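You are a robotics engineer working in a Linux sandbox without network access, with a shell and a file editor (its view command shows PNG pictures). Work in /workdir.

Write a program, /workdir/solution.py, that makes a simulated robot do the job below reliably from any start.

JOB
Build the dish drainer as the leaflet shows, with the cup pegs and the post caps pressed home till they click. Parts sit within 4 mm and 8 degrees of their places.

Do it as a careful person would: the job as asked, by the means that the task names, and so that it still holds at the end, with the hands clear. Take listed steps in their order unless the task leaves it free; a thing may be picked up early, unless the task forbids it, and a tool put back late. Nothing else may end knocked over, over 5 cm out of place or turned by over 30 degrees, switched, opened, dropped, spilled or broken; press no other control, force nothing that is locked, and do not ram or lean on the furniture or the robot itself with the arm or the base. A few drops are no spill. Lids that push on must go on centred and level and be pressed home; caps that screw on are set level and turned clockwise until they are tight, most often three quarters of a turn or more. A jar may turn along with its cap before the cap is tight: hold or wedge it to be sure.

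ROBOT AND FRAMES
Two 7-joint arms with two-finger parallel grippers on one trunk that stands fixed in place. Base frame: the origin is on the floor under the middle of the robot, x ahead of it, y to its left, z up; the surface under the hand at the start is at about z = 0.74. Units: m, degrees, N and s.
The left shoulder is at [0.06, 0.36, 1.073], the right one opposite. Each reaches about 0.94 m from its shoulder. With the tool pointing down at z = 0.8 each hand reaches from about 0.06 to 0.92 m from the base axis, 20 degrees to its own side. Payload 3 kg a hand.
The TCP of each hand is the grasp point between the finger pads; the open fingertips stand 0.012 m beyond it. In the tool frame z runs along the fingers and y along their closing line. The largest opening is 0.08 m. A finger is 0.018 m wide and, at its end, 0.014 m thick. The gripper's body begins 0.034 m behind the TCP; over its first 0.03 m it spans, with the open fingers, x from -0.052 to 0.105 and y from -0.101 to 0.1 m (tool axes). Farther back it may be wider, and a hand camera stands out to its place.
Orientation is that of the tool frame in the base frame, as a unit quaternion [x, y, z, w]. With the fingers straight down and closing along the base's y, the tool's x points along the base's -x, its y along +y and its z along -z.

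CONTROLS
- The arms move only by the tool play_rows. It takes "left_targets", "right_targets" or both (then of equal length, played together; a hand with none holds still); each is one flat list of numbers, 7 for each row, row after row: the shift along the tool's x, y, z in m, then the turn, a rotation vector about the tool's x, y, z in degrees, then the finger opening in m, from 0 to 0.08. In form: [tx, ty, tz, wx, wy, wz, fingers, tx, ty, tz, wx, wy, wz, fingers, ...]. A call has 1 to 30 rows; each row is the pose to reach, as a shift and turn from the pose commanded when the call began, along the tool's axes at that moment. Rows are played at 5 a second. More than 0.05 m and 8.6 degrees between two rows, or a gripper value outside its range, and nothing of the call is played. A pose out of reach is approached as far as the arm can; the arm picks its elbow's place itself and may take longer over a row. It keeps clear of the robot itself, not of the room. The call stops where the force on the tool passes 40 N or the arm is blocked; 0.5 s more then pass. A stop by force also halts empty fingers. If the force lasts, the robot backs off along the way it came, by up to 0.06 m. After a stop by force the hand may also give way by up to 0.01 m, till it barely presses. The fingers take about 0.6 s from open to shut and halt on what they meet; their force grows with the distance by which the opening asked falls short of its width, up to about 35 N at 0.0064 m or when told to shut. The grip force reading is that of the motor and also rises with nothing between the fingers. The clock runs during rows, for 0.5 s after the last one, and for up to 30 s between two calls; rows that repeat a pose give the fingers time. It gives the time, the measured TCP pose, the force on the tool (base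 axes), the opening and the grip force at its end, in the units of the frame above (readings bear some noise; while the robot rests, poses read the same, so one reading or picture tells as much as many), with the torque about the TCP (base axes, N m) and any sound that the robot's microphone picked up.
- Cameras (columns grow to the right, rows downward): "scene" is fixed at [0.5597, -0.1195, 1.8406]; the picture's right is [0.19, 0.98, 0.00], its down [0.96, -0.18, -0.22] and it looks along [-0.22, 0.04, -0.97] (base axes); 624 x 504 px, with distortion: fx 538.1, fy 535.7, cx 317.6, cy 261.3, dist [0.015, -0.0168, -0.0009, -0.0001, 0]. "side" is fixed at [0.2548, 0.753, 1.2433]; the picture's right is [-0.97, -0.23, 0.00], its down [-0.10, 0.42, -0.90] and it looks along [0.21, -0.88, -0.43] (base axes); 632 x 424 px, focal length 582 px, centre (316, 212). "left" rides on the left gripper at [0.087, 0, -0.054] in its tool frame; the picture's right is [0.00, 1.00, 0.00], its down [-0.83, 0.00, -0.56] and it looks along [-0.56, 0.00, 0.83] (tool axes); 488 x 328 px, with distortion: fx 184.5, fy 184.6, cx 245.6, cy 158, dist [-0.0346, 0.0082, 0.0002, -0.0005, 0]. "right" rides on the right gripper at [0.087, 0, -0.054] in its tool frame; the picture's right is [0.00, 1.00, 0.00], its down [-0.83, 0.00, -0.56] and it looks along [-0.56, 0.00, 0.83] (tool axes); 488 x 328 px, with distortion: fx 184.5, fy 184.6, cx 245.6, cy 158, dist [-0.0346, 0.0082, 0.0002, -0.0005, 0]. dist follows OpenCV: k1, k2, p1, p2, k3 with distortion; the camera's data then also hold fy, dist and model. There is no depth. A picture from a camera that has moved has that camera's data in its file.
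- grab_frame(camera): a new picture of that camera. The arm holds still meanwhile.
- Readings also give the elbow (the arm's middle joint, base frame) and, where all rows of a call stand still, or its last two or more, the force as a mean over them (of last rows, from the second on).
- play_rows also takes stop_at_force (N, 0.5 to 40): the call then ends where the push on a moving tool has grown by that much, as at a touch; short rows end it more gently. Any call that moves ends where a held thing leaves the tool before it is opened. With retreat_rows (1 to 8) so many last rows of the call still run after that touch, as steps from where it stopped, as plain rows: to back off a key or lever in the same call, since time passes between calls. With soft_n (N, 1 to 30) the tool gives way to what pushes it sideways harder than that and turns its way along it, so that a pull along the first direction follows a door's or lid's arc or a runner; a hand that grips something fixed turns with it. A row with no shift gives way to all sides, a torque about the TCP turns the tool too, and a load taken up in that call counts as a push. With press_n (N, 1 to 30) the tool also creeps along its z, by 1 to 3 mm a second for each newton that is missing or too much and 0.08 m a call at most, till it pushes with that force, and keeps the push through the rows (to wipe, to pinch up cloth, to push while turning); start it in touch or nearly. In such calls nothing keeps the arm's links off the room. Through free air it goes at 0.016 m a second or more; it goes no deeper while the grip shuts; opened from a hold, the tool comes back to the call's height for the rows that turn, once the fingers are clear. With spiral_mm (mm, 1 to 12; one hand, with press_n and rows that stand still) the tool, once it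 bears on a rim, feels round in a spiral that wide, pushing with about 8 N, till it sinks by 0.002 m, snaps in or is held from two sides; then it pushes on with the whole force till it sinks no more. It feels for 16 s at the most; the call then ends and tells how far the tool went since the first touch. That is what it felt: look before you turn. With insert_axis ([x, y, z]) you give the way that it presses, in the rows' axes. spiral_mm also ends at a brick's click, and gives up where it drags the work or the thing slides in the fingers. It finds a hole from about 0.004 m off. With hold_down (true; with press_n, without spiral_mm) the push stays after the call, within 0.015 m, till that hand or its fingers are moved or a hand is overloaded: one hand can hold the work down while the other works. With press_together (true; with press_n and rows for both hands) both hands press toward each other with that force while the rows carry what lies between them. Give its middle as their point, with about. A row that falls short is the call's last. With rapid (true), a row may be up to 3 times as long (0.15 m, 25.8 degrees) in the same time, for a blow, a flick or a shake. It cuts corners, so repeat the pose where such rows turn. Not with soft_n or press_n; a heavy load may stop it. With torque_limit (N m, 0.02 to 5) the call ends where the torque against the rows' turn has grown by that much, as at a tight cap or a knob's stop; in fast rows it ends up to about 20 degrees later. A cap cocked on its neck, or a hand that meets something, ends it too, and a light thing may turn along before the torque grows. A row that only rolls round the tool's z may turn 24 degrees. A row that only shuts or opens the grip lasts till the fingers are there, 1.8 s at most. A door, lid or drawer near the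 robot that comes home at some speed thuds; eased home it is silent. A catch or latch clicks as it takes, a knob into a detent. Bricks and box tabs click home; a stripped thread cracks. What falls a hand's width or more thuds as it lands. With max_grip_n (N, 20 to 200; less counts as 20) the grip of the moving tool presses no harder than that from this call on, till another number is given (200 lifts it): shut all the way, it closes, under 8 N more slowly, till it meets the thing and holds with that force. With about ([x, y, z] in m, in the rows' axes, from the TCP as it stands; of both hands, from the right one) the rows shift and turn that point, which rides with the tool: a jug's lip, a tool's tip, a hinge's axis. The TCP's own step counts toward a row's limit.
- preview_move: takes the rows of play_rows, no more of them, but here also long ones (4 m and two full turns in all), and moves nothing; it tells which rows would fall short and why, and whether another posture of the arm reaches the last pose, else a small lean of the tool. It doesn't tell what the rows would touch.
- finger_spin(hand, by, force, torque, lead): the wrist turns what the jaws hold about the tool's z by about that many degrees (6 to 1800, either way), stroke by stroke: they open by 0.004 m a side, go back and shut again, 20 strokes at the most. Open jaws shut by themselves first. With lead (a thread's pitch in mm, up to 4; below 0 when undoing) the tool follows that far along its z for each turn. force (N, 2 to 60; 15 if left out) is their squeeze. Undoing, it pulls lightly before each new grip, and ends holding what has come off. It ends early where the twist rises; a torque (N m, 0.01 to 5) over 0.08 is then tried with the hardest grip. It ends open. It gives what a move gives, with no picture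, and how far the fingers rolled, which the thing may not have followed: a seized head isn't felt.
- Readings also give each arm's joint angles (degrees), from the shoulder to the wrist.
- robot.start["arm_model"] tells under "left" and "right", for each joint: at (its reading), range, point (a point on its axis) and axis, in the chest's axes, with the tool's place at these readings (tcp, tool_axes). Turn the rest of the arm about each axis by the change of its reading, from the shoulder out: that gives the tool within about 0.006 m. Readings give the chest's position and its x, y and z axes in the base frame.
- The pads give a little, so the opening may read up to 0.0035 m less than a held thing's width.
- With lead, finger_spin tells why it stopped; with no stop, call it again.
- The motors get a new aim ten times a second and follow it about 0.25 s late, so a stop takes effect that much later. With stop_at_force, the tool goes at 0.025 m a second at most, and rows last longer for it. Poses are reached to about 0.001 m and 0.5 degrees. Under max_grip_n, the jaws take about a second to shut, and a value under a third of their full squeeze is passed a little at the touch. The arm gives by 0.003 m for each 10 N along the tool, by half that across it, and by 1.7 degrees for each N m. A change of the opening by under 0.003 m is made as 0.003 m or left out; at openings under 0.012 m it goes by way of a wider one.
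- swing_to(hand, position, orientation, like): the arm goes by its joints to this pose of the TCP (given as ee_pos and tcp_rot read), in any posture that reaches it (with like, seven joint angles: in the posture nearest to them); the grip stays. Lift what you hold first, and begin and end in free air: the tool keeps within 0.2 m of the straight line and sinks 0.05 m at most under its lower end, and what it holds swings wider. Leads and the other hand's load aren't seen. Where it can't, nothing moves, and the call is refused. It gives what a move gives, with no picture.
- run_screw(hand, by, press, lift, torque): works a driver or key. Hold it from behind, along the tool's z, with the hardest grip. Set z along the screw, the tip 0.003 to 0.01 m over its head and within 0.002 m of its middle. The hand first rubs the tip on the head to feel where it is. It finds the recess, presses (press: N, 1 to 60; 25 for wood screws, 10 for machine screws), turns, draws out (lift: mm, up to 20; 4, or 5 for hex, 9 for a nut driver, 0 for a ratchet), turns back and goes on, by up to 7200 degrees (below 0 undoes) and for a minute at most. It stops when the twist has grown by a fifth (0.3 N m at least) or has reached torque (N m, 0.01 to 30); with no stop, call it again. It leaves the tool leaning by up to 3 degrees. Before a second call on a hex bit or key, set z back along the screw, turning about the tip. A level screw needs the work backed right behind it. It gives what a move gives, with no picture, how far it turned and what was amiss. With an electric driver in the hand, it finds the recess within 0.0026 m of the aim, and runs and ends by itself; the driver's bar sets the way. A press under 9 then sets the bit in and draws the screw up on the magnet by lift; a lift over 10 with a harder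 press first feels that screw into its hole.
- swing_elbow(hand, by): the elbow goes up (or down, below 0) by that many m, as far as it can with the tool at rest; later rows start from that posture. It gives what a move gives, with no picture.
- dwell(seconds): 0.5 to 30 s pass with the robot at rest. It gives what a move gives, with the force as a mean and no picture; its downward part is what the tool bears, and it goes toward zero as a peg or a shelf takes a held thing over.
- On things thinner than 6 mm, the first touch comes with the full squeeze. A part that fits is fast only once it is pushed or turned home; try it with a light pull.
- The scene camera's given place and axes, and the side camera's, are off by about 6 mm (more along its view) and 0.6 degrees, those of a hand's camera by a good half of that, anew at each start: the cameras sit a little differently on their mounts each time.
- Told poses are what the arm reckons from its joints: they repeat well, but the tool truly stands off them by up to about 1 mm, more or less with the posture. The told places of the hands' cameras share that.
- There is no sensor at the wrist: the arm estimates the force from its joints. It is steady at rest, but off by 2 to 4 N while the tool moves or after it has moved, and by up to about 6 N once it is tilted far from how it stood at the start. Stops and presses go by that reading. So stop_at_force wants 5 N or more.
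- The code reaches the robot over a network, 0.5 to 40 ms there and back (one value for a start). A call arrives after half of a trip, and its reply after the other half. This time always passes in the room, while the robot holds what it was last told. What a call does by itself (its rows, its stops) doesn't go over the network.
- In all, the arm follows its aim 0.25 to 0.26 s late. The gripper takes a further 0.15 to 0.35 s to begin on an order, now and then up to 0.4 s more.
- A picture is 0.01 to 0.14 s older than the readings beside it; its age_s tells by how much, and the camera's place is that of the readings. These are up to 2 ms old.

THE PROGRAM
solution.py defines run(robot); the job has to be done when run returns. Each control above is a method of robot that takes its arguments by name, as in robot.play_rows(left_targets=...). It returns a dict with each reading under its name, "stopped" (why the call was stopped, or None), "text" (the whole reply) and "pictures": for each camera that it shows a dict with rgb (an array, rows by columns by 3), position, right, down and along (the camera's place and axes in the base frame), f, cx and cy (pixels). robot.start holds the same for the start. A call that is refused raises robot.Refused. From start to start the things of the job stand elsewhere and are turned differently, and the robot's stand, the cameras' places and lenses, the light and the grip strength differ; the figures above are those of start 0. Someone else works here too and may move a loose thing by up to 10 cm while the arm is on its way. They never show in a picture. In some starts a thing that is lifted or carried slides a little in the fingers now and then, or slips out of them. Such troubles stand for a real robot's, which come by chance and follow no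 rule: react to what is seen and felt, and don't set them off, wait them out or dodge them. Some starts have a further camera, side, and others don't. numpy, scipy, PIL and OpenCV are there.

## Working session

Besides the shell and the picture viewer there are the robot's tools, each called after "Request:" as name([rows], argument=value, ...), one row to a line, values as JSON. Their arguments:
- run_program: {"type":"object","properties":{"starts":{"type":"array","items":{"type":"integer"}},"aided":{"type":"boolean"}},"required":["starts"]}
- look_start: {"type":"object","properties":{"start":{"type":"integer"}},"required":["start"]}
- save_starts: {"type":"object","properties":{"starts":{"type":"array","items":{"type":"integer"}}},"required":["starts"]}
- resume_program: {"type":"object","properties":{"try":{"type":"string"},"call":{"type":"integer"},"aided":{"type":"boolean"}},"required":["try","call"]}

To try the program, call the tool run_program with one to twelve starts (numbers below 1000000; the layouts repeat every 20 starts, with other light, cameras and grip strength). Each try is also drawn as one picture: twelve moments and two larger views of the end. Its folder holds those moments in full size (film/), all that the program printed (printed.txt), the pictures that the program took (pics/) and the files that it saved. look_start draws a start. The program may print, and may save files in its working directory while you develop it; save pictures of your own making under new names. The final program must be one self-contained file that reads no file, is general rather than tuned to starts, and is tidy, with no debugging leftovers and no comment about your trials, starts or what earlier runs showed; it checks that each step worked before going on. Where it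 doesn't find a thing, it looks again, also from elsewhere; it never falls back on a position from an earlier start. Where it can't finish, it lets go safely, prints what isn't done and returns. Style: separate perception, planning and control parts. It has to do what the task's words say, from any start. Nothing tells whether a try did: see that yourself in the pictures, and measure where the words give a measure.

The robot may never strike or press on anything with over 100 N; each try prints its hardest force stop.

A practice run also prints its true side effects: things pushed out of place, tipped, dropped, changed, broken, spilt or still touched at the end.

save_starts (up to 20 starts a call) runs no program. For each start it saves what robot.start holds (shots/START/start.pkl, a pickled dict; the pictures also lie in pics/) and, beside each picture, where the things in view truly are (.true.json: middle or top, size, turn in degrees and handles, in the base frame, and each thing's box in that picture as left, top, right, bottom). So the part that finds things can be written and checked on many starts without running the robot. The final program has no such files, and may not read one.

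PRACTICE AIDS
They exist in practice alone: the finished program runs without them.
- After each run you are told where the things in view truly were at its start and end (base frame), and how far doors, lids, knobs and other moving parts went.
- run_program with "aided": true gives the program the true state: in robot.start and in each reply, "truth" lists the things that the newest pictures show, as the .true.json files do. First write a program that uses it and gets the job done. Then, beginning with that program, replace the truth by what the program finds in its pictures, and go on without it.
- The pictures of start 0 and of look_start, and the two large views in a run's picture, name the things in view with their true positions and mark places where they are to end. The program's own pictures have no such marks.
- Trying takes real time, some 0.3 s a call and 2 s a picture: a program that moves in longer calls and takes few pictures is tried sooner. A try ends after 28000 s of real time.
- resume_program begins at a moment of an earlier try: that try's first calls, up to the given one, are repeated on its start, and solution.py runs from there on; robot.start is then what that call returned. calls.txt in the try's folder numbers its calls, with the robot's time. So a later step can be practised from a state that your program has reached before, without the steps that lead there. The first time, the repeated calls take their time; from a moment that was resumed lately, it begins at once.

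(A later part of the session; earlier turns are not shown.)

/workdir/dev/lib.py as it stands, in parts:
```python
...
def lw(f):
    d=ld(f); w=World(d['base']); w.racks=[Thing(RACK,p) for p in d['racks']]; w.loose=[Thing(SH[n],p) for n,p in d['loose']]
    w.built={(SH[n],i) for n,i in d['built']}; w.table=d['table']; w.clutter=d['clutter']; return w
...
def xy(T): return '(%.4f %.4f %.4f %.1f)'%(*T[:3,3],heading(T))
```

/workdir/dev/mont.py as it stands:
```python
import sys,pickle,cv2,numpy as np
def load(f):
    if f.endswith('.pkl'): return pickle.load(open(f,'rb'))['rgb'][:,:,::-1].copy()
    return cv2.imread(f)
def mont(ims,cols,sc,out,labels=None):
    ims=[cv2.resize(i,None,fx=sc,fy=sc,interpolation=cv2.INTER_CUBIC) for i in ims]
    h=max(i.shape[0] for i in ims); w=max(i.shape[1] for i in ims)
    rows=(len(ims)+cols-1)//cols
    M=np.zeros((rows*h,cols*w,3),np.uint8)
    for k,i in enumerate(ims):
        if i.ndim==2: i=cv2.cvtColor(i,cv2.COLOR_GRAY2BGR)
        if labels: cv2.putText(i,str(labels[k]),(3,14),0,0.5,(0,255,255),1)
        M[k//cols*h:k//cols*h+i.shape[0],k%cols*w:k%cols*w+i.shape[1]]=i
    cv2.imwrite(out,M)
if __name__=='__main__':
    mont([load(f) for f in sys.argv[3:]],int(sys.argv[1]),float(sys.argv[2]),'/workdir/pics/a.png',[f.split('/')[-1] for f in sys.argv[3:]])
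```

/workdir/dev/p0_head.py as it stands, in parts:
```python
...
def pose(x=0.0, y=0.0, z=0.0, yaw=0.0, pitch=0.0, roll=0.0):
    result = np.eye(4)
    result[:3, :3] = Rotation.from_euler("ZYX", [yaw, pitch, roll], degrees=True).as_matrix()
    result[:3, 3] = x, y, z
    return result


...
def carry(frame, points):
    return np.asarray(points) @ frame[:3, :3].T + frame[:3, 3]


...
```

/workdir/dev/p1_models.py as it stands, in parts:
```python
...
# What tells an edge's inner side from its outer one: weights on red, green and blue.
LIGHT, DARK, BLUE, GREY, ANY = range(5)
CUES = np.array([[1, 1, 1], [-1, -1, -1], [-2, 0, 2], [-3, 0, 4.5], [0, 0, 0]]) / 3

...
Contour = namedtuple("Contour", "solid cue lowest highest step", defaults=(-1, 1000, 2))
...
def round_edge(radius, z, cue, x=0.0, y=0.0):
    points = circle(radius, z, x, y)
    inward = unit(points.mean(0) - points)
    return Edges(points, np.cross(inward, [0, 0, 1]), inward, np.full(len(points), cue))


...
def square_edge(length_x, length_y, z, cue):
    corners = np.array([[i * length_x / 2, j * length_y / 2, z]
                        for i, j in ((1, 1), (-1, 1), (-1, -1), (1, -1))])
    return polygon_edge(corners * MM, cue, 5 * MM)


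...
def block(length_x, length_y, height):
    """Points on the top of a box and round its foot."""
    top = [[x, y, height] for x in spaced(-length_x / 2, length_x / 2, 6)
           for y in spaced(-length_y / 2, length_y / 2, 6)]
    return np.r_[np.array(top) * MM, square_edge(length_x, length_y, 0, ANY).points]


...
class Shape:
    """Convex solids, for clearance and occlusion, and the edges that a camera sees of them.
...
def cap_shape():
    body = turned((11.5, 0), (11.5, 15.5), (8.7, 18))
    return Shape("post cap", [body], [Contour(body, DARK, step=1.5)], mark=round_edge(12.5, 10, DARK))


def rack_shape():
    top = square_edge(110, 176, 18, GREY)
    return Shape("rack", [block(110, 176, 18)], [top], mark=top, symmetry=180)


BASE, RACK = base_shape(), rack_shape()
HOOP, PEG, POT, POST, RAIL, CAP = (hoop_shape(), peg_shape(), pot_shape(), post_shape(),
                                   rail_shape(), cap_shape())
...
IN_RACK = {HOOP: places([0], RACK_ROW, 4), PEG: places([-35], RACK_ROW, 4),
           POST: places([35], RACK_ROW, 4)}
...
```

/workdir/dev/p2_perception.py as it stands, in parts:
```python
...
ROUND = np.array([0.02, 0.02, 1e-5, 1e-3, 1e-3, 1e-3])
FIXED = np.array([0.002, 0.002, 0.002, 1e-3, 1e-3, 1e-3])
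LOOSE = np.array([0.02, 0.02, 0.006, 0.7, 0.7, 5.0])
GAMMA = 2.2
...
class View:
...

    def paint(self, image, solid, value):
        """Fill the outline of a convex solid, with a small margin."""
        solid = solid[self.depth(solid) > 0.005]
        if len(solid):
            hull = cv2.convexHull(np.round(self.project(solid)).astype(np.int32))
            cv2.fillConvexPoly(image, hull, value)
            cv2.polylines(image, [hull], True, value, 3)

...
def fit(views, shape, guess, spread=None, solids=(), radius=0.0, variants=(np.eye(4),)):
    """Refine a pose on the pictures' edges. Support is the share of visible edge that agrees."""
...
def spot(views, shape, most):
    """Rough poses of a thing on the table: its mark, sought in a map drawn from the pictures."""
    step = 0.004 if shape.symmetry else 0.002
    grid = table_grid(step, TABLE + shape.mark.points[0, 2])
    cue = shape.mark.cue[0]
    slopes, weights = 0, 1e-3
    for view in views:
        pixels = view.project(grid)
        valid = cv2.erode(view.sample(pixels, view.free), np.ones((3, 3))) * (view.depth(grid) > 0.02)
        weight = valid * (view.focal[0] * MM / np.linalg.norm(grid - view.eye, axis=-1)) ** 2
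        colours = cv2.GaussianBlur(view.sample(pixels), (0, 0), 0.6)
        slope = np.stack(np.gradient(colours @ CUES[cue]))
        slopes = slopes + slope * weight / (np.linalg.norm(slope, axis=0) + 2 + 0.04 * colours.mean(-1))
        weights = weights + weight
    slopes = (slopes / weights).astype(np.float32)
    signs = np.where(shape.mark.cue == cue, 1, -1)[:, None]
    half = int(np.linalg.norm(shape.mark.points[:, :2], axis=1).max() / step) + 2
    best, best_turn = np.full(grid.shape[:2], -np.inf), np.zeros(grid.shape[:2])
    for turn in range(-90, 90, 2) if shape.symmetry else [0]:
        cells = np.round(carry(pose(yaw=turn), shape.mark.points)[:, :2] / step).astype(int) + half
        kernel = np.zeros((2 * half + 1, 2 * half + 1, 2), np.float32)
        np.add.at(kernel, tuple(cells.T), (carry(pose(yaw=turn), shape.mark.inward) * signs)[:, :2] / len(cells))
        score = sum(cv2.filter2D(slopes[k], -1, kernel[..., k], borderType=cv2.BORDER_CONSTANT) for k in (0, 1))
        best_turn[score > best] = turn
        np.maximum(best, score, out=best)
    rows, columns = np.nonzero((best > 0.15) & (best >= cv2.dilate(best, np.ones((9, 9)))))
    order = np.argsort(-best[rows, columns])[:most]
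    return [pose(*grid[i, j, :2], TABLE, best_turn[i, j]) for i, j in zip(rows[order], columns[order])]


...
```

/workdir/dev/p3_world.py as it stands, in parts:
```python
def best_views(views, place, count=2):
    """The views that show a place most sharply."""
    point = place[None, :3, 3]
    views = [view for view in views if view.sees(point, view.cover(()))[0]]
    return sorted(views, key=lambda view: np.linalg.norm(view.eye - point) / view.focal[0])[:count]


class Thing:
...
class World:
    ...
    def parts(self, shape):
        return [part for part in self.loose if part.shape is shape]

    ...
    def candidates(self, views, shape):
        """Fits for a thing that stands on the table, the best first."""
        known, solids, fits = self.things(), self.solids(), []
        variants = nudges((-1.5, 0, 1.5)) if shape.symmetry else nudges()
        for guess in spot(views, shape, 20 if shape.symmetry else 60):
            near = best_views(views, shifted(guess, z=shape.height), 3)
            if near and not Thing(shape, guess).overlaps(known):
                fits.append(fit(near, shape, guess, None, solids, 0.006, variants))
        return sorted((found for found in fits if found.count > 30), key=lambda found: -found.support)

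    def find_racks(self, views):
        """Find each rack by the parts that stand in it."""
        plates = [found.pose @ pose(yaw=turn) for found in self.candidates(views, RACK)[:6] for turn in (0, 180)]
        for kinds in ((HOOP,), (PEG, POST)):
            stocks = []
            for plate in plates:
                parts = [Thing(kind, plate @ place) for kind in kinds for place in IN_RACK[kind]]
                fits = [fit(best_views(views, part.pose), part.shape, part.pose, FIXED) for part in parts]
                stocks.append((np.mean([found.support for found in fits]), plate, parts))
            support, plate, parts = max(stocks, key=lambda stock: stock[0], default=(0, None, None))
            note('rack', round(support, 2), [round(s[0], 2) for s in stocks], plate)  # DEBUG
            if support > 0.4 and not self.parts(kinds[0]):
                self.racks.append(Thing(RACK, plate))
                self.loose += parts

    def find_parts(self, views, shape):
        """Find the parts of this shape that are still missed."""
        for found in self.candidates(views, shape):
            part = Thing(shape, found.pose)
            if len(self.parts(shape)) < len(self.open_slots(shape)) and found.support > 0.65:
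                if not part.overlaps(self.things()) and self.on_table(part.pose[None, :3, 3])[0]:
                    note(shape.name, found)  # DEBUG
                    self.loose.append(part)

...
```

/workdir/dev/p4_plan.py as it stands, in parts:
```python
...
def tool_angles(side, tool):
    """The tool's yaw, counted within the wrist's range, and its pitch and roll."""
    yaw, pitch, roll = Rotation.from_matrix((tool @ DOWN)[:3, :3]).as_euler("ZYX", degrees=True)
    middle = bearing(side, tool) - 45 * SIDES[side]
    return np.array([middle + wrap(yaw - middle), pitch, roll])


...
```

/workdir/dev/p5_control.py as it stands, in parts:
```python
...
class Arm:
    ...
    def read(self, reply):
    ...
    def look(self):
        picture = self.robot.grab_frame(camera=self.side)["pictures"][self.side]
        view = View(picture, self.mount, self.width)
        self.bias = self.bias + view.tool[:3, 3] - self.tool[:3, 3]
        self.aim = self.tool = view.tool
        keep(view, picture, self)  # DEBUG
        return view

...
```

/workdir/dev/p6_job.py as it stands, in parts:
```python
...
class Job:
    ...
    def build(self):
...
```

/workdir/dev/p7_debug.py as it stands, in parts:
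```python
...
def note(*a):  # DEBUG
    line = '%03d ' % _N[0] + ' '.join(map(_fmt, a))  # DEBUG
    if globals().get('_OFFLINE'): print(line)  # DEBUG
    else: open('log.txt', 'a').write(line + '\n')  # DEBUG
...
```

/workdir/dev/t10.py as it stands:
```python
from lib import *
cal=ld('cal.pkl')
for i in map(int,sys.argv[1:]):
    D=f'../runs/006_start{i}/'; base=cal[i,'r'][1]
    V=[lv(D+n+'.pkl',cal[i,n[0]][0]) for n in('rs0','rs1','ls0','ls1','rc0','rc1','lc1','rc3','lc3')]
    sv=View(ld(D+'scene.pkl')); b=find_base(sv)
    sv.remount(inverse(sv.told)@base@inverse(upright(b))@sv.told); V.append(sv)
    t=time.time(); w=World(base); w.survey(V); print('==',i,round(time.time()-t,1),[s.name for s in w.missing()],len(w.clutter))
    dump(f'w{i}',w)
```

View /workdir/pics/a.png

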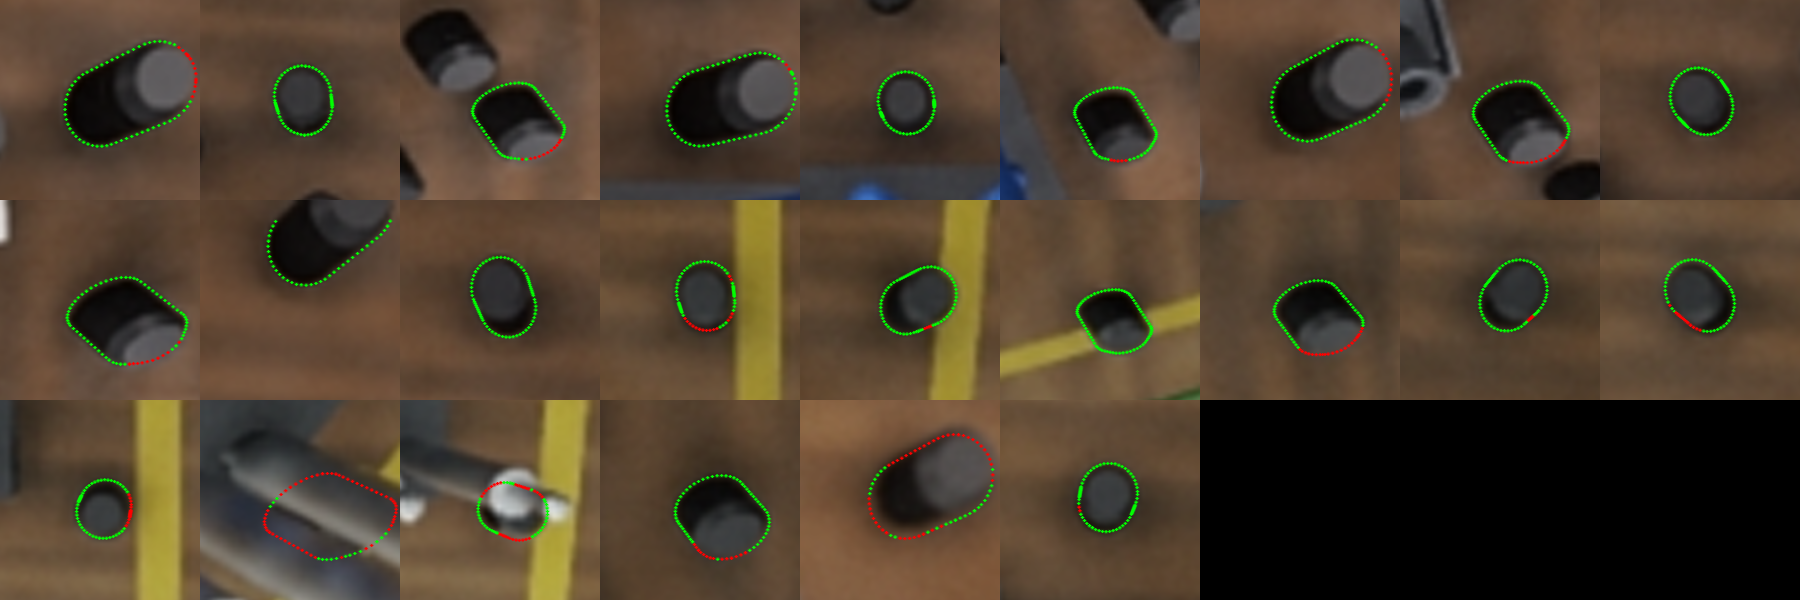

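```bash
cd /workdir/dev; python3 - <<'E'
s=open('p1_models.py').read()
s=s.replace('''LIGHT, DARK, BLUE, GREY, ANY = range(5)
CUES = np.array([[1, 1, 1], [-1, -1, -1], [-2, 0, 2], [-3, 0, 4.5], [0, 0, 0]]) / 3''','''LIGHT, DARK, BLUE, GREY, BLACK, ANY = range(6)
CUES = np.array([[1, 1, 1], [-1, -1, -1], [-2, 0, 2], [-3, 0, 4.5], [-3, 0, 1.2], [0, 0, 0]]) / 3''')
s=s.replace("[Contour(body, DARK, step=1.5)], mark=round_edge(12.5, 10, DARK)","[Contour(body, BLACK, step=1.5)], mark=round_edge(12.5, 10, BLACK)")
s=s.replace('''    top = square_edge(110, 176, 18, GREY)
    return Shape("rack", [block(110, 176, 18)], [top], mark=top, symmetry=180)
''','''    plate = block(110, 176, 18)
    return Shape("rack", [plate], [Contour(plate, GREY, step=2)], square_edge(110, 176, 18, GREY), 180)


def stocked_rack(*kinds):
    """A rack with its parts in it, to be recognised as a whole."""
    layers = [layer._replace(solid=carry(place, layer.solid), lowest=max(layer.lowest, 18), step=4)
              for kind in kinds for place in IN_RACK[kind] for layer in kind.layers
              if isinstance(layer, Contour)]
    return Shape("stocked rack", RACK.solids, layers + RACK.layers, RACK.mark, 360)
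''')
open('p1_models.py','w').write(s)
s=open('p2_perception.py').read()
s=s.replace("weight = valid * (view.focal[0] * MM / np.linalg.norm(grid - view.eye, axis=-1)) ** 2","weight = valid * view.merit(grid) ** 2")
s=s.replace("slopes, weights = 0, 1e-3","slopes, weights = 0, 1e-5")
s=s.replace('''    def paint(self''','''    def merit(self, points):
        """How well it shows the ground at these points: pixels to a mm, less for a slanting look."""
        rays = self.eye - points
        distance = np.linalg.norm(rays, axis=-1)
        return self.focal[0] * MM / distance * (rays[..., 2] / distance) ** 3

    def paint(self''')
s=s.replace("FIXED = np.array([0.002, 0.002, 0.002, 1e-3, 1e-3, 1e-3])\n","")
open('p2_perception.py','w').write(s)
s=open('p3_world.py').read()
s=s.replace("key=lambda view: np.linalg.norm(view.eye - point) / view.focal[0])","key=lambda view: -view.merit(point[0]))")
a=s.index("    def find_racks"); b=s.index("    def find_parts")
s=s[:a]+'''    def find_racks(self, views):
        """Find each rack together with the parts that stand in it."""
        plates = [found.pose @ pose(yaw=turn) for found in self.candidates(views, RACK)[:6] for turn in (0, 180)]
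        for kinds in ((HOOP,), (PEG, POST)):
            rack = stocked_rack(*kinds)
            fits = [fit(best_views(views, plate, 3), rack, plate, radius=0.005) for plate in plates]
            best = max(fits, key=lambda found: found.support, default=None)
            note('rack', best, [round(float(f.support), 2) for f in fits])  # DEBUG
            if best and best.support > 0.55 and not self.parts(kinds[0]):
                self.racks.append(Thing(RACK, best.pose))
                self.loose += [Thing(kind, best.pose @ place) for kind in kinds for place in IN_RACK[kind]]

'''+s[b:]
s=s.replace("shape.height), 3)","shape.height))")
open('p3_world.py','w').write(s)
E
python3 t10.py 0 1 2 3 4 > o1.txt & python3 t10.py 5 6 7 8 9 > o2.txt; wait; cat o1.txt o2.txt | sed 's/^000 //; s/ 0.7400 -\?0.0)/)/; s/post cap //; s/cutlery //; s/side //' | awk '/^rack|^==/{print "";print;next}{printf "%s ",$0}' | grep . | cut -c1-330
```

```text
rack (0.5141 -0.4199 0.7400 -179.8)|0.89,1730 [0.54 0.53 0.88 0.89 0.44 0.43 0.34 0.35 0.28 0.26 0.31 0.32]
rack (0.5007 0.1993)|0.84,1944 [0.84 0.55 0.49 0.47 0.6 0.39 0.26 0.28 0.25 0.24 0.28 0.29]
pot (0.3655 -0.3870)|0.90,328 pot (0.4160 -0.5041)|0.88,330 rail (0.2909 -0.2090 0.7400 2.7)|0.82,405 rail (0.3372 -0.1109 0.7400 -0.9)|0.78,316 (0.3699 0.1799)|0.93,138 (0.4191 0.1865)|0.92,138 (0.3857 0.1248)|0.92,138 (0.2949 0.1306)|0.89,138 
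== 0 16.4 [] 9595
rack (0.5169 -0.5684 0.7400 -180.0)|0.83,1479 [0.82 0.83 0.56 0.56 0.29 0.29 0.42 0.43 0.4 0.4 0.34 0.36]
rack (0.5007 0.0510 0.7400 0.3)|0.70,2006 [0.39 0.44 0.7 0.45 0.28 0.25 0.5 0.31 0.31 0.3 0.21 0.25]
pot (0.3149 -0.6106)|0.87,313 pot (0.4031 -0.5510)|0.78,329 rail (0.3520 -0.2598 0.7400 0.4)|0.99,318 rail (0.2995 -0.2445 0.7400 5.3)|0.97,304 (0.3785 -0.0197)|0.86,138 (0.3540 0.0688)|0.80,138 (0.3752 0.1784)|0.70,138 
== 1 17.1 ['post cap'] 10693
rack (0.5150 -0.4712 0.7400 180.0)|0.87,1740 [0.86 0.87 0.51 0.51 0.43 0.43 0.4 0.42 0.31 0.33 0.34 0.33]
rack (0.5011 0.1494 0.7400 0.1)|0.79,1957 [0.49 0.52 0.79 0.55 0.32 0.3 0.57 0.39 0.31 0.32 0.21 0.24]
pot (0.6468 -0.4663)|0.97,330 pot (0.3780 -0.4054)|0.90,330 rail (0.3550 -0.1396 0.7400 1.4)|1.00,320 rail (0.2894 -0.2021 0.7400 -4.6)|1.00,405 (0.3686 0.0921)|0.96,138 (0.3648 0.2843)|0.93,138 (0.3042 0.0502)|0.93,138 (0.5071 0.3101)|0.89,138 
== 2 17.1 [] 9992
rack (0.5652 -0.3714 0.7400 179.8)|0.87,1752 [0.59 0.58 0.86 0.87 0.42 0.42 0.65 0.65 0.33 0.33 0.27 0.27]
rack (0.5513 0.2503)|0.84,1987 [0.84 0.57 0.46 0.43 0.62 0.39 0.33 0.35 0.25 0.27 0.24 0.26]
pot (0.4075 -0.4523)|0.87,327 pot (0.4171 -0.3722)|0.86,330 rail (0.3303 -0.1421 0.7400 0.9)|1.00,404 rail (0.3898 -0.0542 0.7400 -3.6)|1.00,314 (0.4415 0.1683)|1.00,138 (0.3401 0.1856)|1.00,138 (0.6750 0.2751)|0.96,115 (0.5907 0.4444)|0.85,138 
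== 3 17.3 [] 6939
rack (0.5181 -0.4698 0.7400 0.1)|0.85,1730 [0.85 0.85 0.54 0.55 0.63 0.62 0.45 0.45 0.4 0.39 0.43 0.43]
rack (0.5011 0.1511)|0.81,1970 [0.47 0.45 0.81 0.47 0.35 0.32 0.6 0.36 0.3 0.27 0.32 0.33]
pot (0.3217 -0.4979)|0.95,318 pot (0.3552 -0.4039)|0.92,329 rail (0.3420 -0.1154 0.7400 1.5)|1.00,405 rail (0.2969 -0.2241 0.7400 -1.2)|0.99,404 (0.3313 0.1396)|1.00,138 (0.3196 0.1815)|1.00,138 (0.4086 0.1073)|0.99,138 (0.4396 0.2569)|0.87,111 
== 4 16.4 [] 9668
rack (0.5161 -0.4687 0.7400 -179.8)|0.89,1757 [0.88 0.89 0.5 0.5 0.42 0.43 0.4 0.42 0.46 0.47 0.41 0.42]
rack (0.5003 0.1503 0.7400 0.4)|0.78,2003 [0.52 0.53 0.78 0.53 0.59 0.38 0.36 0.35 0.33 0.37 0.33 0.32]
pot (0.3147 -0.5302)|0.94,325 pot (0.3010 -0.4447)|0.91,294 rail (0.2981 -0.0539 0.7400 4.4)|0.84,404 rail (0.3571 -0.1277 0.7400 2.2)|0.77,314 (0.6556 0.1772)|0.97,138 (0.3987 0.1443)|0.96,138 (0.3192 0.2399)|0.91,138 (0.3903 0.2554)|0.86,138 
== 5 16.9 [] 9607
rack (0.5170 -0.4209 0.7400 -179.8)|0.85,1735 [0.57 0.56 0.84 0.85 0.37 0.37 0.4 0.41 0.41 0.41 0.4 0.39]
rack (0.5007 0.1995 0.7400 0.1)|0.86,1930 [0.86 0.6 0.47 0.48 0.3 0.29 0.31 0.32 0.35 0.33 0.58 0.36]
pot (0.3094 -0.4232)|0.85,291 pot (0.3542 -0.5239)|0.81,329 rail (0.3481 -0.0870 0.7400 2.6)|1.00,304 rail (0.2857 -0.1328 0.7400 4.0)|0.93,307 (0.3577 0.1975)|1.00,138 (0.3134 0.3921)|0.99,138 (0.3614 0.3034)|0.97,138 (0.2935 0.2887)|0.95,138 
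== 6 17.2 [] 8652
rack (0.5178 -0.4199 0.7400 -179.5)|0.85,1734 [0.55 0.57 0.85 0.85 0.43 0.42 0.34 0.33 0.38 0.39 0.36 0.35]
rack (0.5009 0.2010 0.7400 0.2)|0.75,1963 [0.75 0.51 0.48 0.46 0.52 0.37 0.28 0.28 0.33 0.34 0.29 0.28]
pot (0.3567 -0.4911)|0.83,331 pot (0.4041 -0.4085)|0.82,328 rail (0.3119 -0.0863 0.7400 -1.7)|0.98,308 rail (0.3533 -0.1098 0.7400 0.4)|0.95,317 (0.4051 0.3391)|1.00,138 (0.2986 0.1600)|1.00,138 (0.3624 0.1317)|1.00,138 (0.6682 0.1226)|0.94,138 
== 7 16.6 [] 9622
rack (0.6166 -0.3696 0.7400 179.8)|0.87,1634 [0.86 0.87 0.51 0.52 0.41 0.4 0.38 0.39 0.38 0.38 0.47 0.48]
rack (0.6008 0.2507 0.7400 -0.1)|0.82,1972 [0.46 0.49 0.82 0.52 0.31 0.32 0.3 0.35 0.58 0.35 0.36 0.36]
pot (0.4598 -0.3385)|0.91,332 pot (0.3881 -0.4658)|0.86,332 rail (0.4320 -0.0019 0.7400 -2.0)|0.94,409 rail (0.3814 -0.1075 0.7400 -2.1)|0.84,409 (0.7346 0.2198)|1.00,138 (0.7051 0.4035)|0.99,138 (0.4481 0.2401)|0.99,138 (0.5852 0.4225)|0.92,138 
== 8 17.2 [] 6018
rack (0.5647 -0.5201 0.7400 179.8)|0.77,1638 [0.55 0.56 0.76 0.77 0.36 0.36 0.34 0.34 0.4 0.4 0.32 0.3]
rack (0.5503 0.0996)|0.73,2036 [0.73 0.53 0.36 0.37 0.5 0.36 0.25 0.3 0.31 0.31 0.27 0.27]
pot (0.3492 -0.4850)|0.90,332 pot (0.4538 -0.5229)|0.85,328 rail (0.3909 -0.2399 0.7400 -2.0)|0.96,325 rail (0.3382 -0.1590 0.7400 -3.5)|0.86,317 (0.6187 -0.0243)|0.99,138 (0.3611 0.0783)|0.96,138 (0.7349 0.1181)|0.92,138 (0.4106 0.1647)|0.86,138 
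== 9 17.0 [] 9890
```

```bash
cd /workdir/dev; sed -i 's/best.support > 0.55 and not self.parts/best.support > 0.66 and not self.parts/' p3_world.py; cat > t12.py <<'E'
from lib import *
import lib
class Dry(Job):
    def __init__(s,w): s.world=w; s.barred=[]; s.out=[]
    def survey(s): pass
    def take_over(s,side): return None
    def take(s,arm,plan): return None
    def set_down(s,arm,plan,held,place):
        s.out.append('\n  aside %s %s %s->%s\n  '%(plan.part.shape.name,plan.side[0],xy(plan.part.pose),xy(place))); plan.part.pose=place
    def put(s,arm,plan,held,index):
        s.world.loose.remove(plan.part); s.world.built.add((plan.part.shape,index))
        lean=round(tool_angles('left',plan.grip)[1])
        s.out.append('%s%s%.1f%s'%(plan.part.shape.name.split()[1][:3],plan.side[0].upper(),plan.cost,'/%d'%lean if lean else ''))
lib.note=lambda *a:None
for f in sys.argv[1:]:
    j=Dry(lw(f if '/' in f else f'w{f}.pkl')); t=time.time()
    try: j.build()
    except Trouble as e: j.out.append('TROUBLE '+str(e))
    print(f,round(time.time()-t),' '.join(j.out))
E
python3 t12.py 0 1 2 3 4 > o1.txt & python3 t12.py 5 6 7 8 9 > o2.txt; wait; cat o1.txt o2.txt
```

```text
Still running in the background as job /tmp/bash_jobs.1000/19b996192e61 (pid 2124).
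```

```bash
cd /workdir/dev; cat /tmp/bash_jobs.1000/19b996192e61/stdout | tail -60; cat /tmp/bash_jobs.1000/19b996192e61/stderr | tail; wc -l p*.py; cat o1.txt | head -80
```

```text
0 17 hooR2.6/-10 hooR2.1 hooR2.1 hooR2.1 pegL0.2 pegL0.2 pegL0.2 pegL0.2 potR0.2 potR1.2 posR1.8/-10 posR1.9/-10 posR1.8/-10 posL0.1 raiL2.0 raiL2.4 capR0.9 capL0.7 capR1.9 capL2.3/-10
1 10 
  aside side rail l (0.3520 -0.2598 0.7400 0.4)->(0.3470 -0.1998 0.7400 0.4)
   hooR3.2/-20 hooR2.1 hooR2.1 hooR2.1 pegR0.4 pegL0.3 pegR0.4 pegR0.4 potR0.1 potR0.3 posR1.8/10 posR1.8/10 posR1.8/10 posL0.1 raiR3.5 raiL3.5 capR0.8 capR0.9 capL1.6/-10 TROUBLE no post cap was found
2 10 
  aside side rail l (0.3550 -0.1396 0.7400 1.4)->(0.3450 -0.1396 0.7400 4.8)
   hooR0.1 hooR2.0 hooR2.0 hooR2.0 pegL0.3 pegL0.3 pegR0.3 pegL0.3 potR0.4 potR0.4 posR1.8/-10 posR1.8/-10 posR1.9/-10 posL0.1 raiL1.6 raiL3.6 capR0.9 capR0.9 capL1.2 capL1.3/-10
3 145 
  aside side rail r (0.3898 -0.0542 0.7400 -3.6)->(0.3798 -0.0542 0.7400 -3.6)
   hooR0.2 hooR2.1 hooR2.1 hooR2.1 pegL0.2 pegL0.2 pegL0.2 pegL0.2 potR0.4 potR0.3 posR1.9/-10 posL2.0/-10 posL2.0/10 posL0.1 raiL2.0 raiR3.2 capR0.8 capL0.7 capL2.0/-10 TROUBLE no post cap can be reached
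4 9 hooR0.2 hooR2.1 hooR2.1 hooR2.1 pegL0.2 pegL0.3 pegR0.4 pegL0.3 potR1.2/10 potR1.7 posR1.8/-10 posR1.8/-10 posR1.8/-10 posL0.1 raiR2.5 raiL1.6 capR1.1 capR1.2 capL0.7 capL1.0
5 12 
  aside side rail l (0.3571 -0.1277 0.7400 2.2)->(0.2621 -0.1277 0.7400 2.2)
   hooR1.2/-10 hooR2.1 hooR2.1 hooR2.1 pegL0.2 pegL0.3 pegR0.4 pegL0.3 potR1.2/10 potR3.7/-20 posR1.8/-10 posR2.1/-10 posR1.8/-10 posL0.1 raiL2.9 raiL1.5 capR0.9 capR0.9 capR0.8 capL1.1
6 10 
  aside side rail l (0.3481 -0.0870 0.7400 2.6)->(0.3331 -0.0870 0.7400 2.6)
   hooR0.3 hooR2.1 hooR2.1 hooR2.1 pegL0.2 pegL0.2 pegL0.2 pegL0.2 potR2.9/10 potR4.8/-20 posR1.8/-10 posL2.0/-10 posR1.8/-10 posL0.1 raiL1.6 raiL2.9 capR0.9 capL0.8 capR0.8 capL2.3/10
7 184 
  aside side rail l (0.3533 -0.1098 0.7400 0.4)->(0.2683 -0.1098 0.7400 0.4)
   hooR0.1 hooR2.0 hooR2.0 hooR2.0 pegL0.3 pegL0.3 pegL0.3 pegL0.3 potR0.2 potR0.3 posR1.8/-10 posR1.8/-10 posR1.9/-10 posL0.1 raiL2.0 raiL1.5 capR0.9 capL0.6 capL1.7/-10 TROUBLE no post cap can be reached
8 179 hooR3.2/-30 hooR2.1 hooR2.1 hooR2.1 pegL0.2 pegL0.3 pegR0.4 pegL0.2 potR0.1 potR4.0/-30 posR2.2/-20 posL2.0/-10 posL1.9/10 posL0.1 
  aside post cap l (0.7346 0.2198 0.7400 -0.0)->(0.7346 0.2398 0.7400 -0.0)
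   raiR1.7 raiR1.7 capR0.8 capL2.0/-10 capL2.2/-10 TROUBLE no post cap can be reached
9 207 hooR0.2 hooR2.1 hooR2.1 hooR2.1 pegR0.4 pegR0.4 pegR0.4 pegR0.3 potR0.2 potR0.7 posR2.1/-10 posR2.1/10 posR1.9/-10 posL0.1 raiR1.8 TROUBLE no side rail can be reached
   80 p0_head.py
  216 p1_models.py
  319 p2_perception.py
  112 p3_world.py
  181 p4_plan.py
   88 p5_control.py
  284 p6_job.py
   28 p7_debug.py
 1308 total
0 17 hooR2.6/-10 hooR2.1 hooR2.1 hooR2.1 pegL0.2 pegL0.2 pegL0.2 pegL0.2 potR0.2 potR1.2 posR1.8/-10 posR1.9/-10 posR1.8/-10 posL0.1 raiL2.0 raiL2.4 capR0.9 capL0.7 capR1.9 capL2.3/-10
1 10 
  aside side rail l (0.3520 -0.2598 0.7400 0.4)->(0.3470 -0.1998 0.7400 0.4)
   hooR3.2/-20 hooR2.1 hooR2.1 hooR2.1 pegR0.4 pegL0.3 pegR0.4 pegR0.4 potR0.1 potR0.3 posR1.8/10 posR1.8/10 posR1.8/10 posL0.1 raiR3.5 raiL3.5 capR0.8 capR0.9 capL1.6/-10 TROUBLE no post cap was found
2 10 
  aside side rail l (0.3550 -0.1396 0.7400 1.4)->(0.3450 -0.1396 0.7400 4.8)
   hooR0.1 hooR2.0 hooR2.0 hooR2.0 pegL0.3 pegL0.3 pegR0.3 pegL0.3 potR0.4 potR0.4 posR1.8/-10 posR1.8/-10 posR1.9/-10 posL0.1 raiL1.6 raiL3.6 capR0.9 capR0.9 capL1.2 capL1.3/-10
3 145 
  aside side rail r (0.3898 -0.0542 0.7400 -3.6)->(0.3798 -0.0542 0.7400 -3.6)
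   hooR0.2 hooR2.1 hooR2.1 hooR2.1 pegL0.2 pegL0.2 pegL0.2 pegL0.2 potR0.4 potR0.3 posR1.9/-10 posL2.0/-10 posL2.0/10 posL0.1 raiL2.0 raiR3.2 capR0.8 capL0.7 capL2.0/-10 TROUBLE no post cap can be reached
4 9 hooR0.2 hooR2.1 hooR2.1 hooR2.1 pegL0.2 pegL0.3 pegR0.4 pegL0.3 potR1.2/10 potR1.7 posR1.8/-10 posR1.8/-10 posR1.8/-10 posL0.1 raiR2.5 raiL1.6 capR1.1 capR1.2 capL0.7 capL1.0
```

```bash
cd /workdir/dev; cat p0_head.py p1_models.py
```

```text
"""Build the dish drainer: hoops, pegs, pots, posts, rails and caps, in the leaflet's order.

Perception fits models of the parts to the edges in the hand cameras' pictures.
Planning chooses the arm and a grasp that clears everything around it.
Control moves the arms, with guarded contacts. The job ties the three together.
Units are metres and degrees; a pose is a 4 x 4 matrix.
"""
import copy
import itertools
from collections import namedtuple

import cv2
import numpy as np
from scipy.spatial import cKDTree
from scipy.spatial.transform import Rotation

# ---------------------------------------------------------------------------
# Geometry
# ---------------------------------------------------------------------------

MM = 0.001


def pose(x=0.0, y=0.0, z=0.0, yaw=0.0, pitch=0.0, roll=0.0):
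    result = np.eye(4)
    result[:3, :3] = Rotation.from_euler("ZYX", [yaw, pitch, roll], degrees=True).as_matrix()
    result[:3, 3] = x, y, z
    return result


def twist(vector):
    """The pose given by a shift and a rotation vector."""
    result = np.eye(4)
    result[:3, :3] = Rotation.from_rotvec(vector[3:], degrees=True).as_matrix()
    result[:3, 3] = vector[:3]
    return result


def difference(start, end):
    """The shift and rotation vector from start to end, in the axes of start."""
    step = inverse(start) @ end
    return np.r_[step[:3, 3], Rotation.from_matrix(step[:3, :3]).as_rotvec(degrees=True)]


def inverse(frame):
    return np.linalg.inv(frame)


def carry(frame, points):
    return np.asarray(points) @ frame[:3, :3].T + frame[:3, 3]


def shifted(frame, x=0.0, y=0.0, z=0.0):
    return pose(x, y, z) @ frame


def at_height(frame, z):
    return shifted(frame, z=z - frame[2, 3])


def heading(frame):
    return np.degrees(np.arctan2(frame[1, 0], frame[0, 0]))


def wrap(angle, period=360.0):
    return (angle + period / 2) % period - period / 2


def apart(one, other):
    """The level distance between two poses."""
    return np.linalg.norm(one[:2, 3] - other[:2, 3])


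def unit(vectors):
    return vectors / np.maximum(np.linalg.norm(vectors, axis=-1, keepdims=True), 1e-12)


def spaced(low, high, step):
    return np.linspace(low, high, max(2, int(np.ceil((high - low) / step)) + 1))


# ---------------------------------------------------------------------------
# Models of the things, in mm, each with its origin under its middle
# ---------------------------------------------------------------------------

# What tells an edge's inner side from its outer one: weights on red, green and blue.
LIGHT, DARK, BLUE, GREY, BLACK, ANY = range(6)
CUES = np.array([[1, 1, 1], [-1, -1, -1], [-2, 0, 2], [-3, 0, 4.5], [-3, 0, 1.2], [0, 0, 0]]) / 3

Edges = namedtuple("Edges", "points along inward cue")
Contour = namedtuple("Contour", "solid cue lowest highest step", defaults=(-1, 1000, 2))


def joined(groups):
    return Edges(*(np.concatenate(column) for column in zip(*groups)))


def chosen(edges, mask):
    return Edges(*(column[mask] for column in edges))


def circle(radius, z, x=0.0, y=0.0, count=None):
    angles = np.linspace(0, 2 * np.pi, count or max(24, int(radius * 2)), endpoint=False)
    return np.c_[x + radius * np.cos(angles), y + radius * np.sin(angles), 0 * angles + z] * MM


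def round_edge(radius, z, cue, x=0.0, y=0.0):
    points = circle(radius, z, x, y)
    inward = unit(points.mean(0) - points)
    return Edges(points, np.cross(inward, [0, 0, 1]), inward, np.full(len(points), cue))


def polygon_edge(corners, cue, step):
    """Evenly spaced edge points round a closed convex polygon."""
    sides = np.roll(corners, -1, 0) - corners
    lengths = np.linalg.norm(sides, axis=1)
    ends = np.cumsum(lengths)
    places = np.arange(step / 2, ends[-1], step)
    side = np.searchsorted(ends, places)
    along = unit(sides[side])
    points = corners[side] + along * (places - ends[side] + lengths[side])[:, None]
    inward = corners.mean(0) - points
    inward -= along * (inward * along).sum(1, keepdims=True)
    return Edges(points, along, unit(inward), np.full(len(points), cue))


def square_edge(length_x, length_y, z, cue):
    corners = np.array([[i * length_x / 2, j * length_y / 2, z]
                        for i, j in ((1, 1), (-1, 1), (-1, -1), (1, -1))])
    return polygon_edge(corners * MM, cue, 5 * MM)


def turned(*profile, x=0.0, y=0.0):
    """Surface points of a convex body of revolution, from (radius, height) pairs."""
    rings = []
    for (r0, z0), (r1, z1) in zip(profile, profile[1:]):
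        for z in spaced(z0, z1, 6):
            rings.append(circle(np.interp(z, [z0, z1], [r0, r1]), z, x, y, 32))
    return np.concatenate(rings)


def block(length_x, length_y, height):
    """Points on the top of a box and round its foot."""
    top = [[x, y, height] for x in spaced(-length_x / 2, length_x / 2, 6)
           for y in spaced(-length_y / 2, length_y / 2, 6)]
    return np.r_[np.array(top) * MM, square_edge(length_x, length_y, 0, ANY).points]


def silhouette(solid, eye):
    """The points of a convex solid that make its outline as seen from the eye, in order."""
    rays = solid - eye
    ahead = unit(rays.mean(0))
    across = np.linalg.svd(ahead[None])[2][1:]
    flat = rays @ across.T / np.maximum(rays @ ahead, MM)[:, None]
    return solid[cv2.convexHull(flat.astype(np.float32), returnPoints=False).ravel()]


def within(outline, eye, points):
    sides = (points - eye) @ np.cross(outline - eye, np.roll(outline, -1, 0) - eye).T
    return (sides > 0).all(1) | (sides < 0).all(1)


class Shape:
    """Convex solids, for clearance and occlusion, and the edges that a camera sees of them.

    Layers run from the top down, and a contour hides what lies behind it in later layers.
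    The mark is a flat outline, as seen from above, by which the thing is searched for.
    """

    def __init__(self, name, solids, layers, mark=None, symmetry=0):
        self.name, self.solids, self.layers, self.mark, self.symmetry = name, solids, layers, mark, symmetry
        self.cloud = np.concatenate(solids)
        self.height = self.cloud[:, 2].max()

    def edges(self, eye):
        groups, screens = [], []
        for layer in self.layers:
            edges, own = layer, []
            if isinstance(layer, Contour):
                own = [silhouette(layer.solid, eye)]
                edges = polygon_edge(own[0], layer.cue, layer.step * MM)
                heights = edges.points[:, 2] / MM
                edges = chosen(edges, (heights >= layer.lowest) & (heights <= layer.highest))
            for screen in screens:
                edges = chosen(edges, ~within(screen, eye, edges.points))
            groups.append(edges)
            screens += own
        return joined(groups)


def places(xs, ys, z):
    return [pose(x * MM, y * MM, z * MM) for y in ys for x in xs]


def base_shape():
    sockets = ([(x, y, 28.2, 7.3, 5.2) for x in (-42, 42) for y in (38, 72, 106, 140)]
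               + [(x, y, 25.4, 9.7, 7.1) for x in (-38, 38) for y in (-62, -4)]
               + [(x, y, 30.0, 9.9, 7.0) for x in (-82, 82) for y in (-165, 165)]
               + [(x, -126, 20.5, 32.2, 27.6) for x in (-34, 34)])
    lines = [square_edge(200, 364, 16, GREY), square_edge(196, 360, 16, DARK)]
    for x, y, z, outer, inner in sockets:
        lines += [round_edge(outer, z, LIGHT, x, y), round_edge(inner, z, DARK, x, y)]
    solids = [block(200, 364, 16)]
    solids += [turned((outer, 16), (outer, z), x=x, y=y) for x, y, z, outer, _ in sockets]
    return Shape("base", solids, lines, mark=lines[0], symmetry=360)


def hoop_shape():
    sleeve = carry(pose(z=87.5 * MM, pitch=90), turned((4.9, -25.3), (6.5, -23.7), (6.5, 23.7), (4.9, 25.3)))
    legs = [turned((2.2, 0), (3, 1), (3, 70), x=x) for x in (-42, 42)]
    bends = [np.r_[circle(3, 70, 42 * side), circle(3, 84, 38 * side), circle(3, 91, 27 * side)]
             for side in (-1, 1)]
    layers = [Contour(sleeve, LIGHT, step=1.5)] + [Contour(leg, ANY, -1, 66, 4) for leg in legs]
    return Shape("plate hoop", [sleeve] + legs + bends, layers, symmetry=180)


def peg_shape():
    stem, collar = turned((6.5, 18), (6.5, 92.4), (3.6, 96)), turned((8.7, 16.5), (8.7, 17.6))
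    return Shape("cup peg", [stem, collar, turned((4, 0), (4, 16))],
                 [Contour(stem, BLUE, 26), Contour(collar, BLUE)])


def post_shape():
    shaft, pin = turned((7.9, 19), (7.9, 104)), turned((3.6, 104), (3.6, 128), (2.2, 130))
    layers = [Contour(pin, ANY, 112, step=1), round_edge(7.9, 104, LIGHT), Contour(shaft, ANY, 0, 98, 4)]
    return Shape("corner post", [shaft, pin, turned((4, 0), (4, 19))], layers)


def pot_shape():
    wall = turned((27, 0), (27, 100))
    rim = [round_edge(26.9, 100, LIGHT), round_edge(24, 100, DARK)]
    return Shape("cutlery pot", [wall], rim + [Contour(wall, ANY, -1, 90, 4)], mark=joined(rim))


def rail_shape():
    bar = block(19, 354, 14)
    holes = [round_edge(4.8, 14, DARK, y=y) for y in (-165, 165)]
    return Shape("side rail", [bar], holes + [Contour(bar, LIGHT, step=5)],
                 mark=square_edge(19, 354, 14, LIGHT), symmetry=180)


def cap_shape():
    body = turned((11.5, 0), (11.5, 15.5), (8.7, 18))
    return Shape("post cap", [body], [Contour(body, BLACK, step=1.5)], mark=round_edge(12.5, 10, BLACK))


def rack_shape():
    plate = block(110, 176, 18)
    return Shape("rack", [plate], [Contour(plate, GREY, step=2)], square_edge(110, 176, 18, GREY), 180)


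def stocked_rack(*kinds):
    """A rack with its parts in it, to be recognised as a whole."""
    layers = [layer._replace(solid=carry(place, layer.solid), lowest=max(layer.lowest, 18), step=4)
              for kind in kinds for place in IN_RACK[kind] for layer in kind.layers
              if isinstance(layer, Contour)]
    return Shape("stocked rack", RACK.solids, layers + RACK.layers, RACK.mark, 360)


BASE, RACK = base_shape(), rack_shape()
HOOP, PEG, POT, POST, RAIL, CAP = (hoop_shape(), peg_shape(), pot_shape(), post_shape(),
                                   rail_shape(), cap_shape())

# Where the parts stand in their racks, and where the leaflet wants them on the base.
RACK_ROW = (-69, -23, 23, 69)
IN_RACK = {HOOP: places([0], RACK_ROW, 4), PEG: places([-35], RACK_ROW, 4),
           POST: places([35], RACK_ROW, 4)}
ON_BASE = {HOOP: places([0], (140, 106, 72, 38), 10), PEG: places((38, -38), (-4, -62), 10.7),
           POT: places((34, -34), [-126], 10), POST: places((82, -82), (-165, 165), 11),
           RAIL: places((82, -82), [0], 115), CAP: places((82, -82), (-165, 165), 129)}

# How a part is held and fitted: the TCP's height over its foot, its width there, the tool's yaw
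# on it, how deep it goes into or over its seat, and whether it has to click.
Handling = namedtuple("Handling", "height width yaw entry clicks")
HANDLING = {HOOP: Handling(0.090, 0.013, 0, 0.018, False), PEG: Handling(0.084, 0.013, 0, 0.015, True),
            POT: Handling(0.085, 0.054, 0, 0.011, False), POST: Handling(0.101, 0.016, 0, 0.019, False),
            RAIL: Handling(0.015, 0.019, 90, 0.026, False), CAP: Handling(0.015, 0.023, 0, 0.012, True)}
ORDER = (HOOP, PEG, POT, POST, RAIL, CAP)
TABLE = 0.74

# The tool pointing down, and its camera's nominal place on it.
DOWN = pose(pitch=180)
CAMERA = pose(0.0866, 0, -0.0538, pitch=-34.23) @ pose(yaw=90)


def hand_boxes(opening):
    """The hand as boxes (lowest and highest corner) in the tool frame, the fingers first."""
    half = opening / 2 / MM
    boxes = []
    for width, inner, outer, low, high in ((9, 0, 14.5, -7, 12), (9, 2, 20, -16, -7), (11, 7, 26, -34, -16)):
        boxes += [[(-width, half + inner, low), (width, half + outer, high)],
                  [(-width, -half - outer, low), (width, -half - inner, high)]]
    boxes += [[(-34, -103, -130), (34, 103, -34)], [(-52, -40, -130), (0, 40, -34)],
              [(0, -26, -110), (106, 26, -34)], [(-60, -60, -300), (60, 60, -110)]]
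    return np.array(boxes) * MM
```

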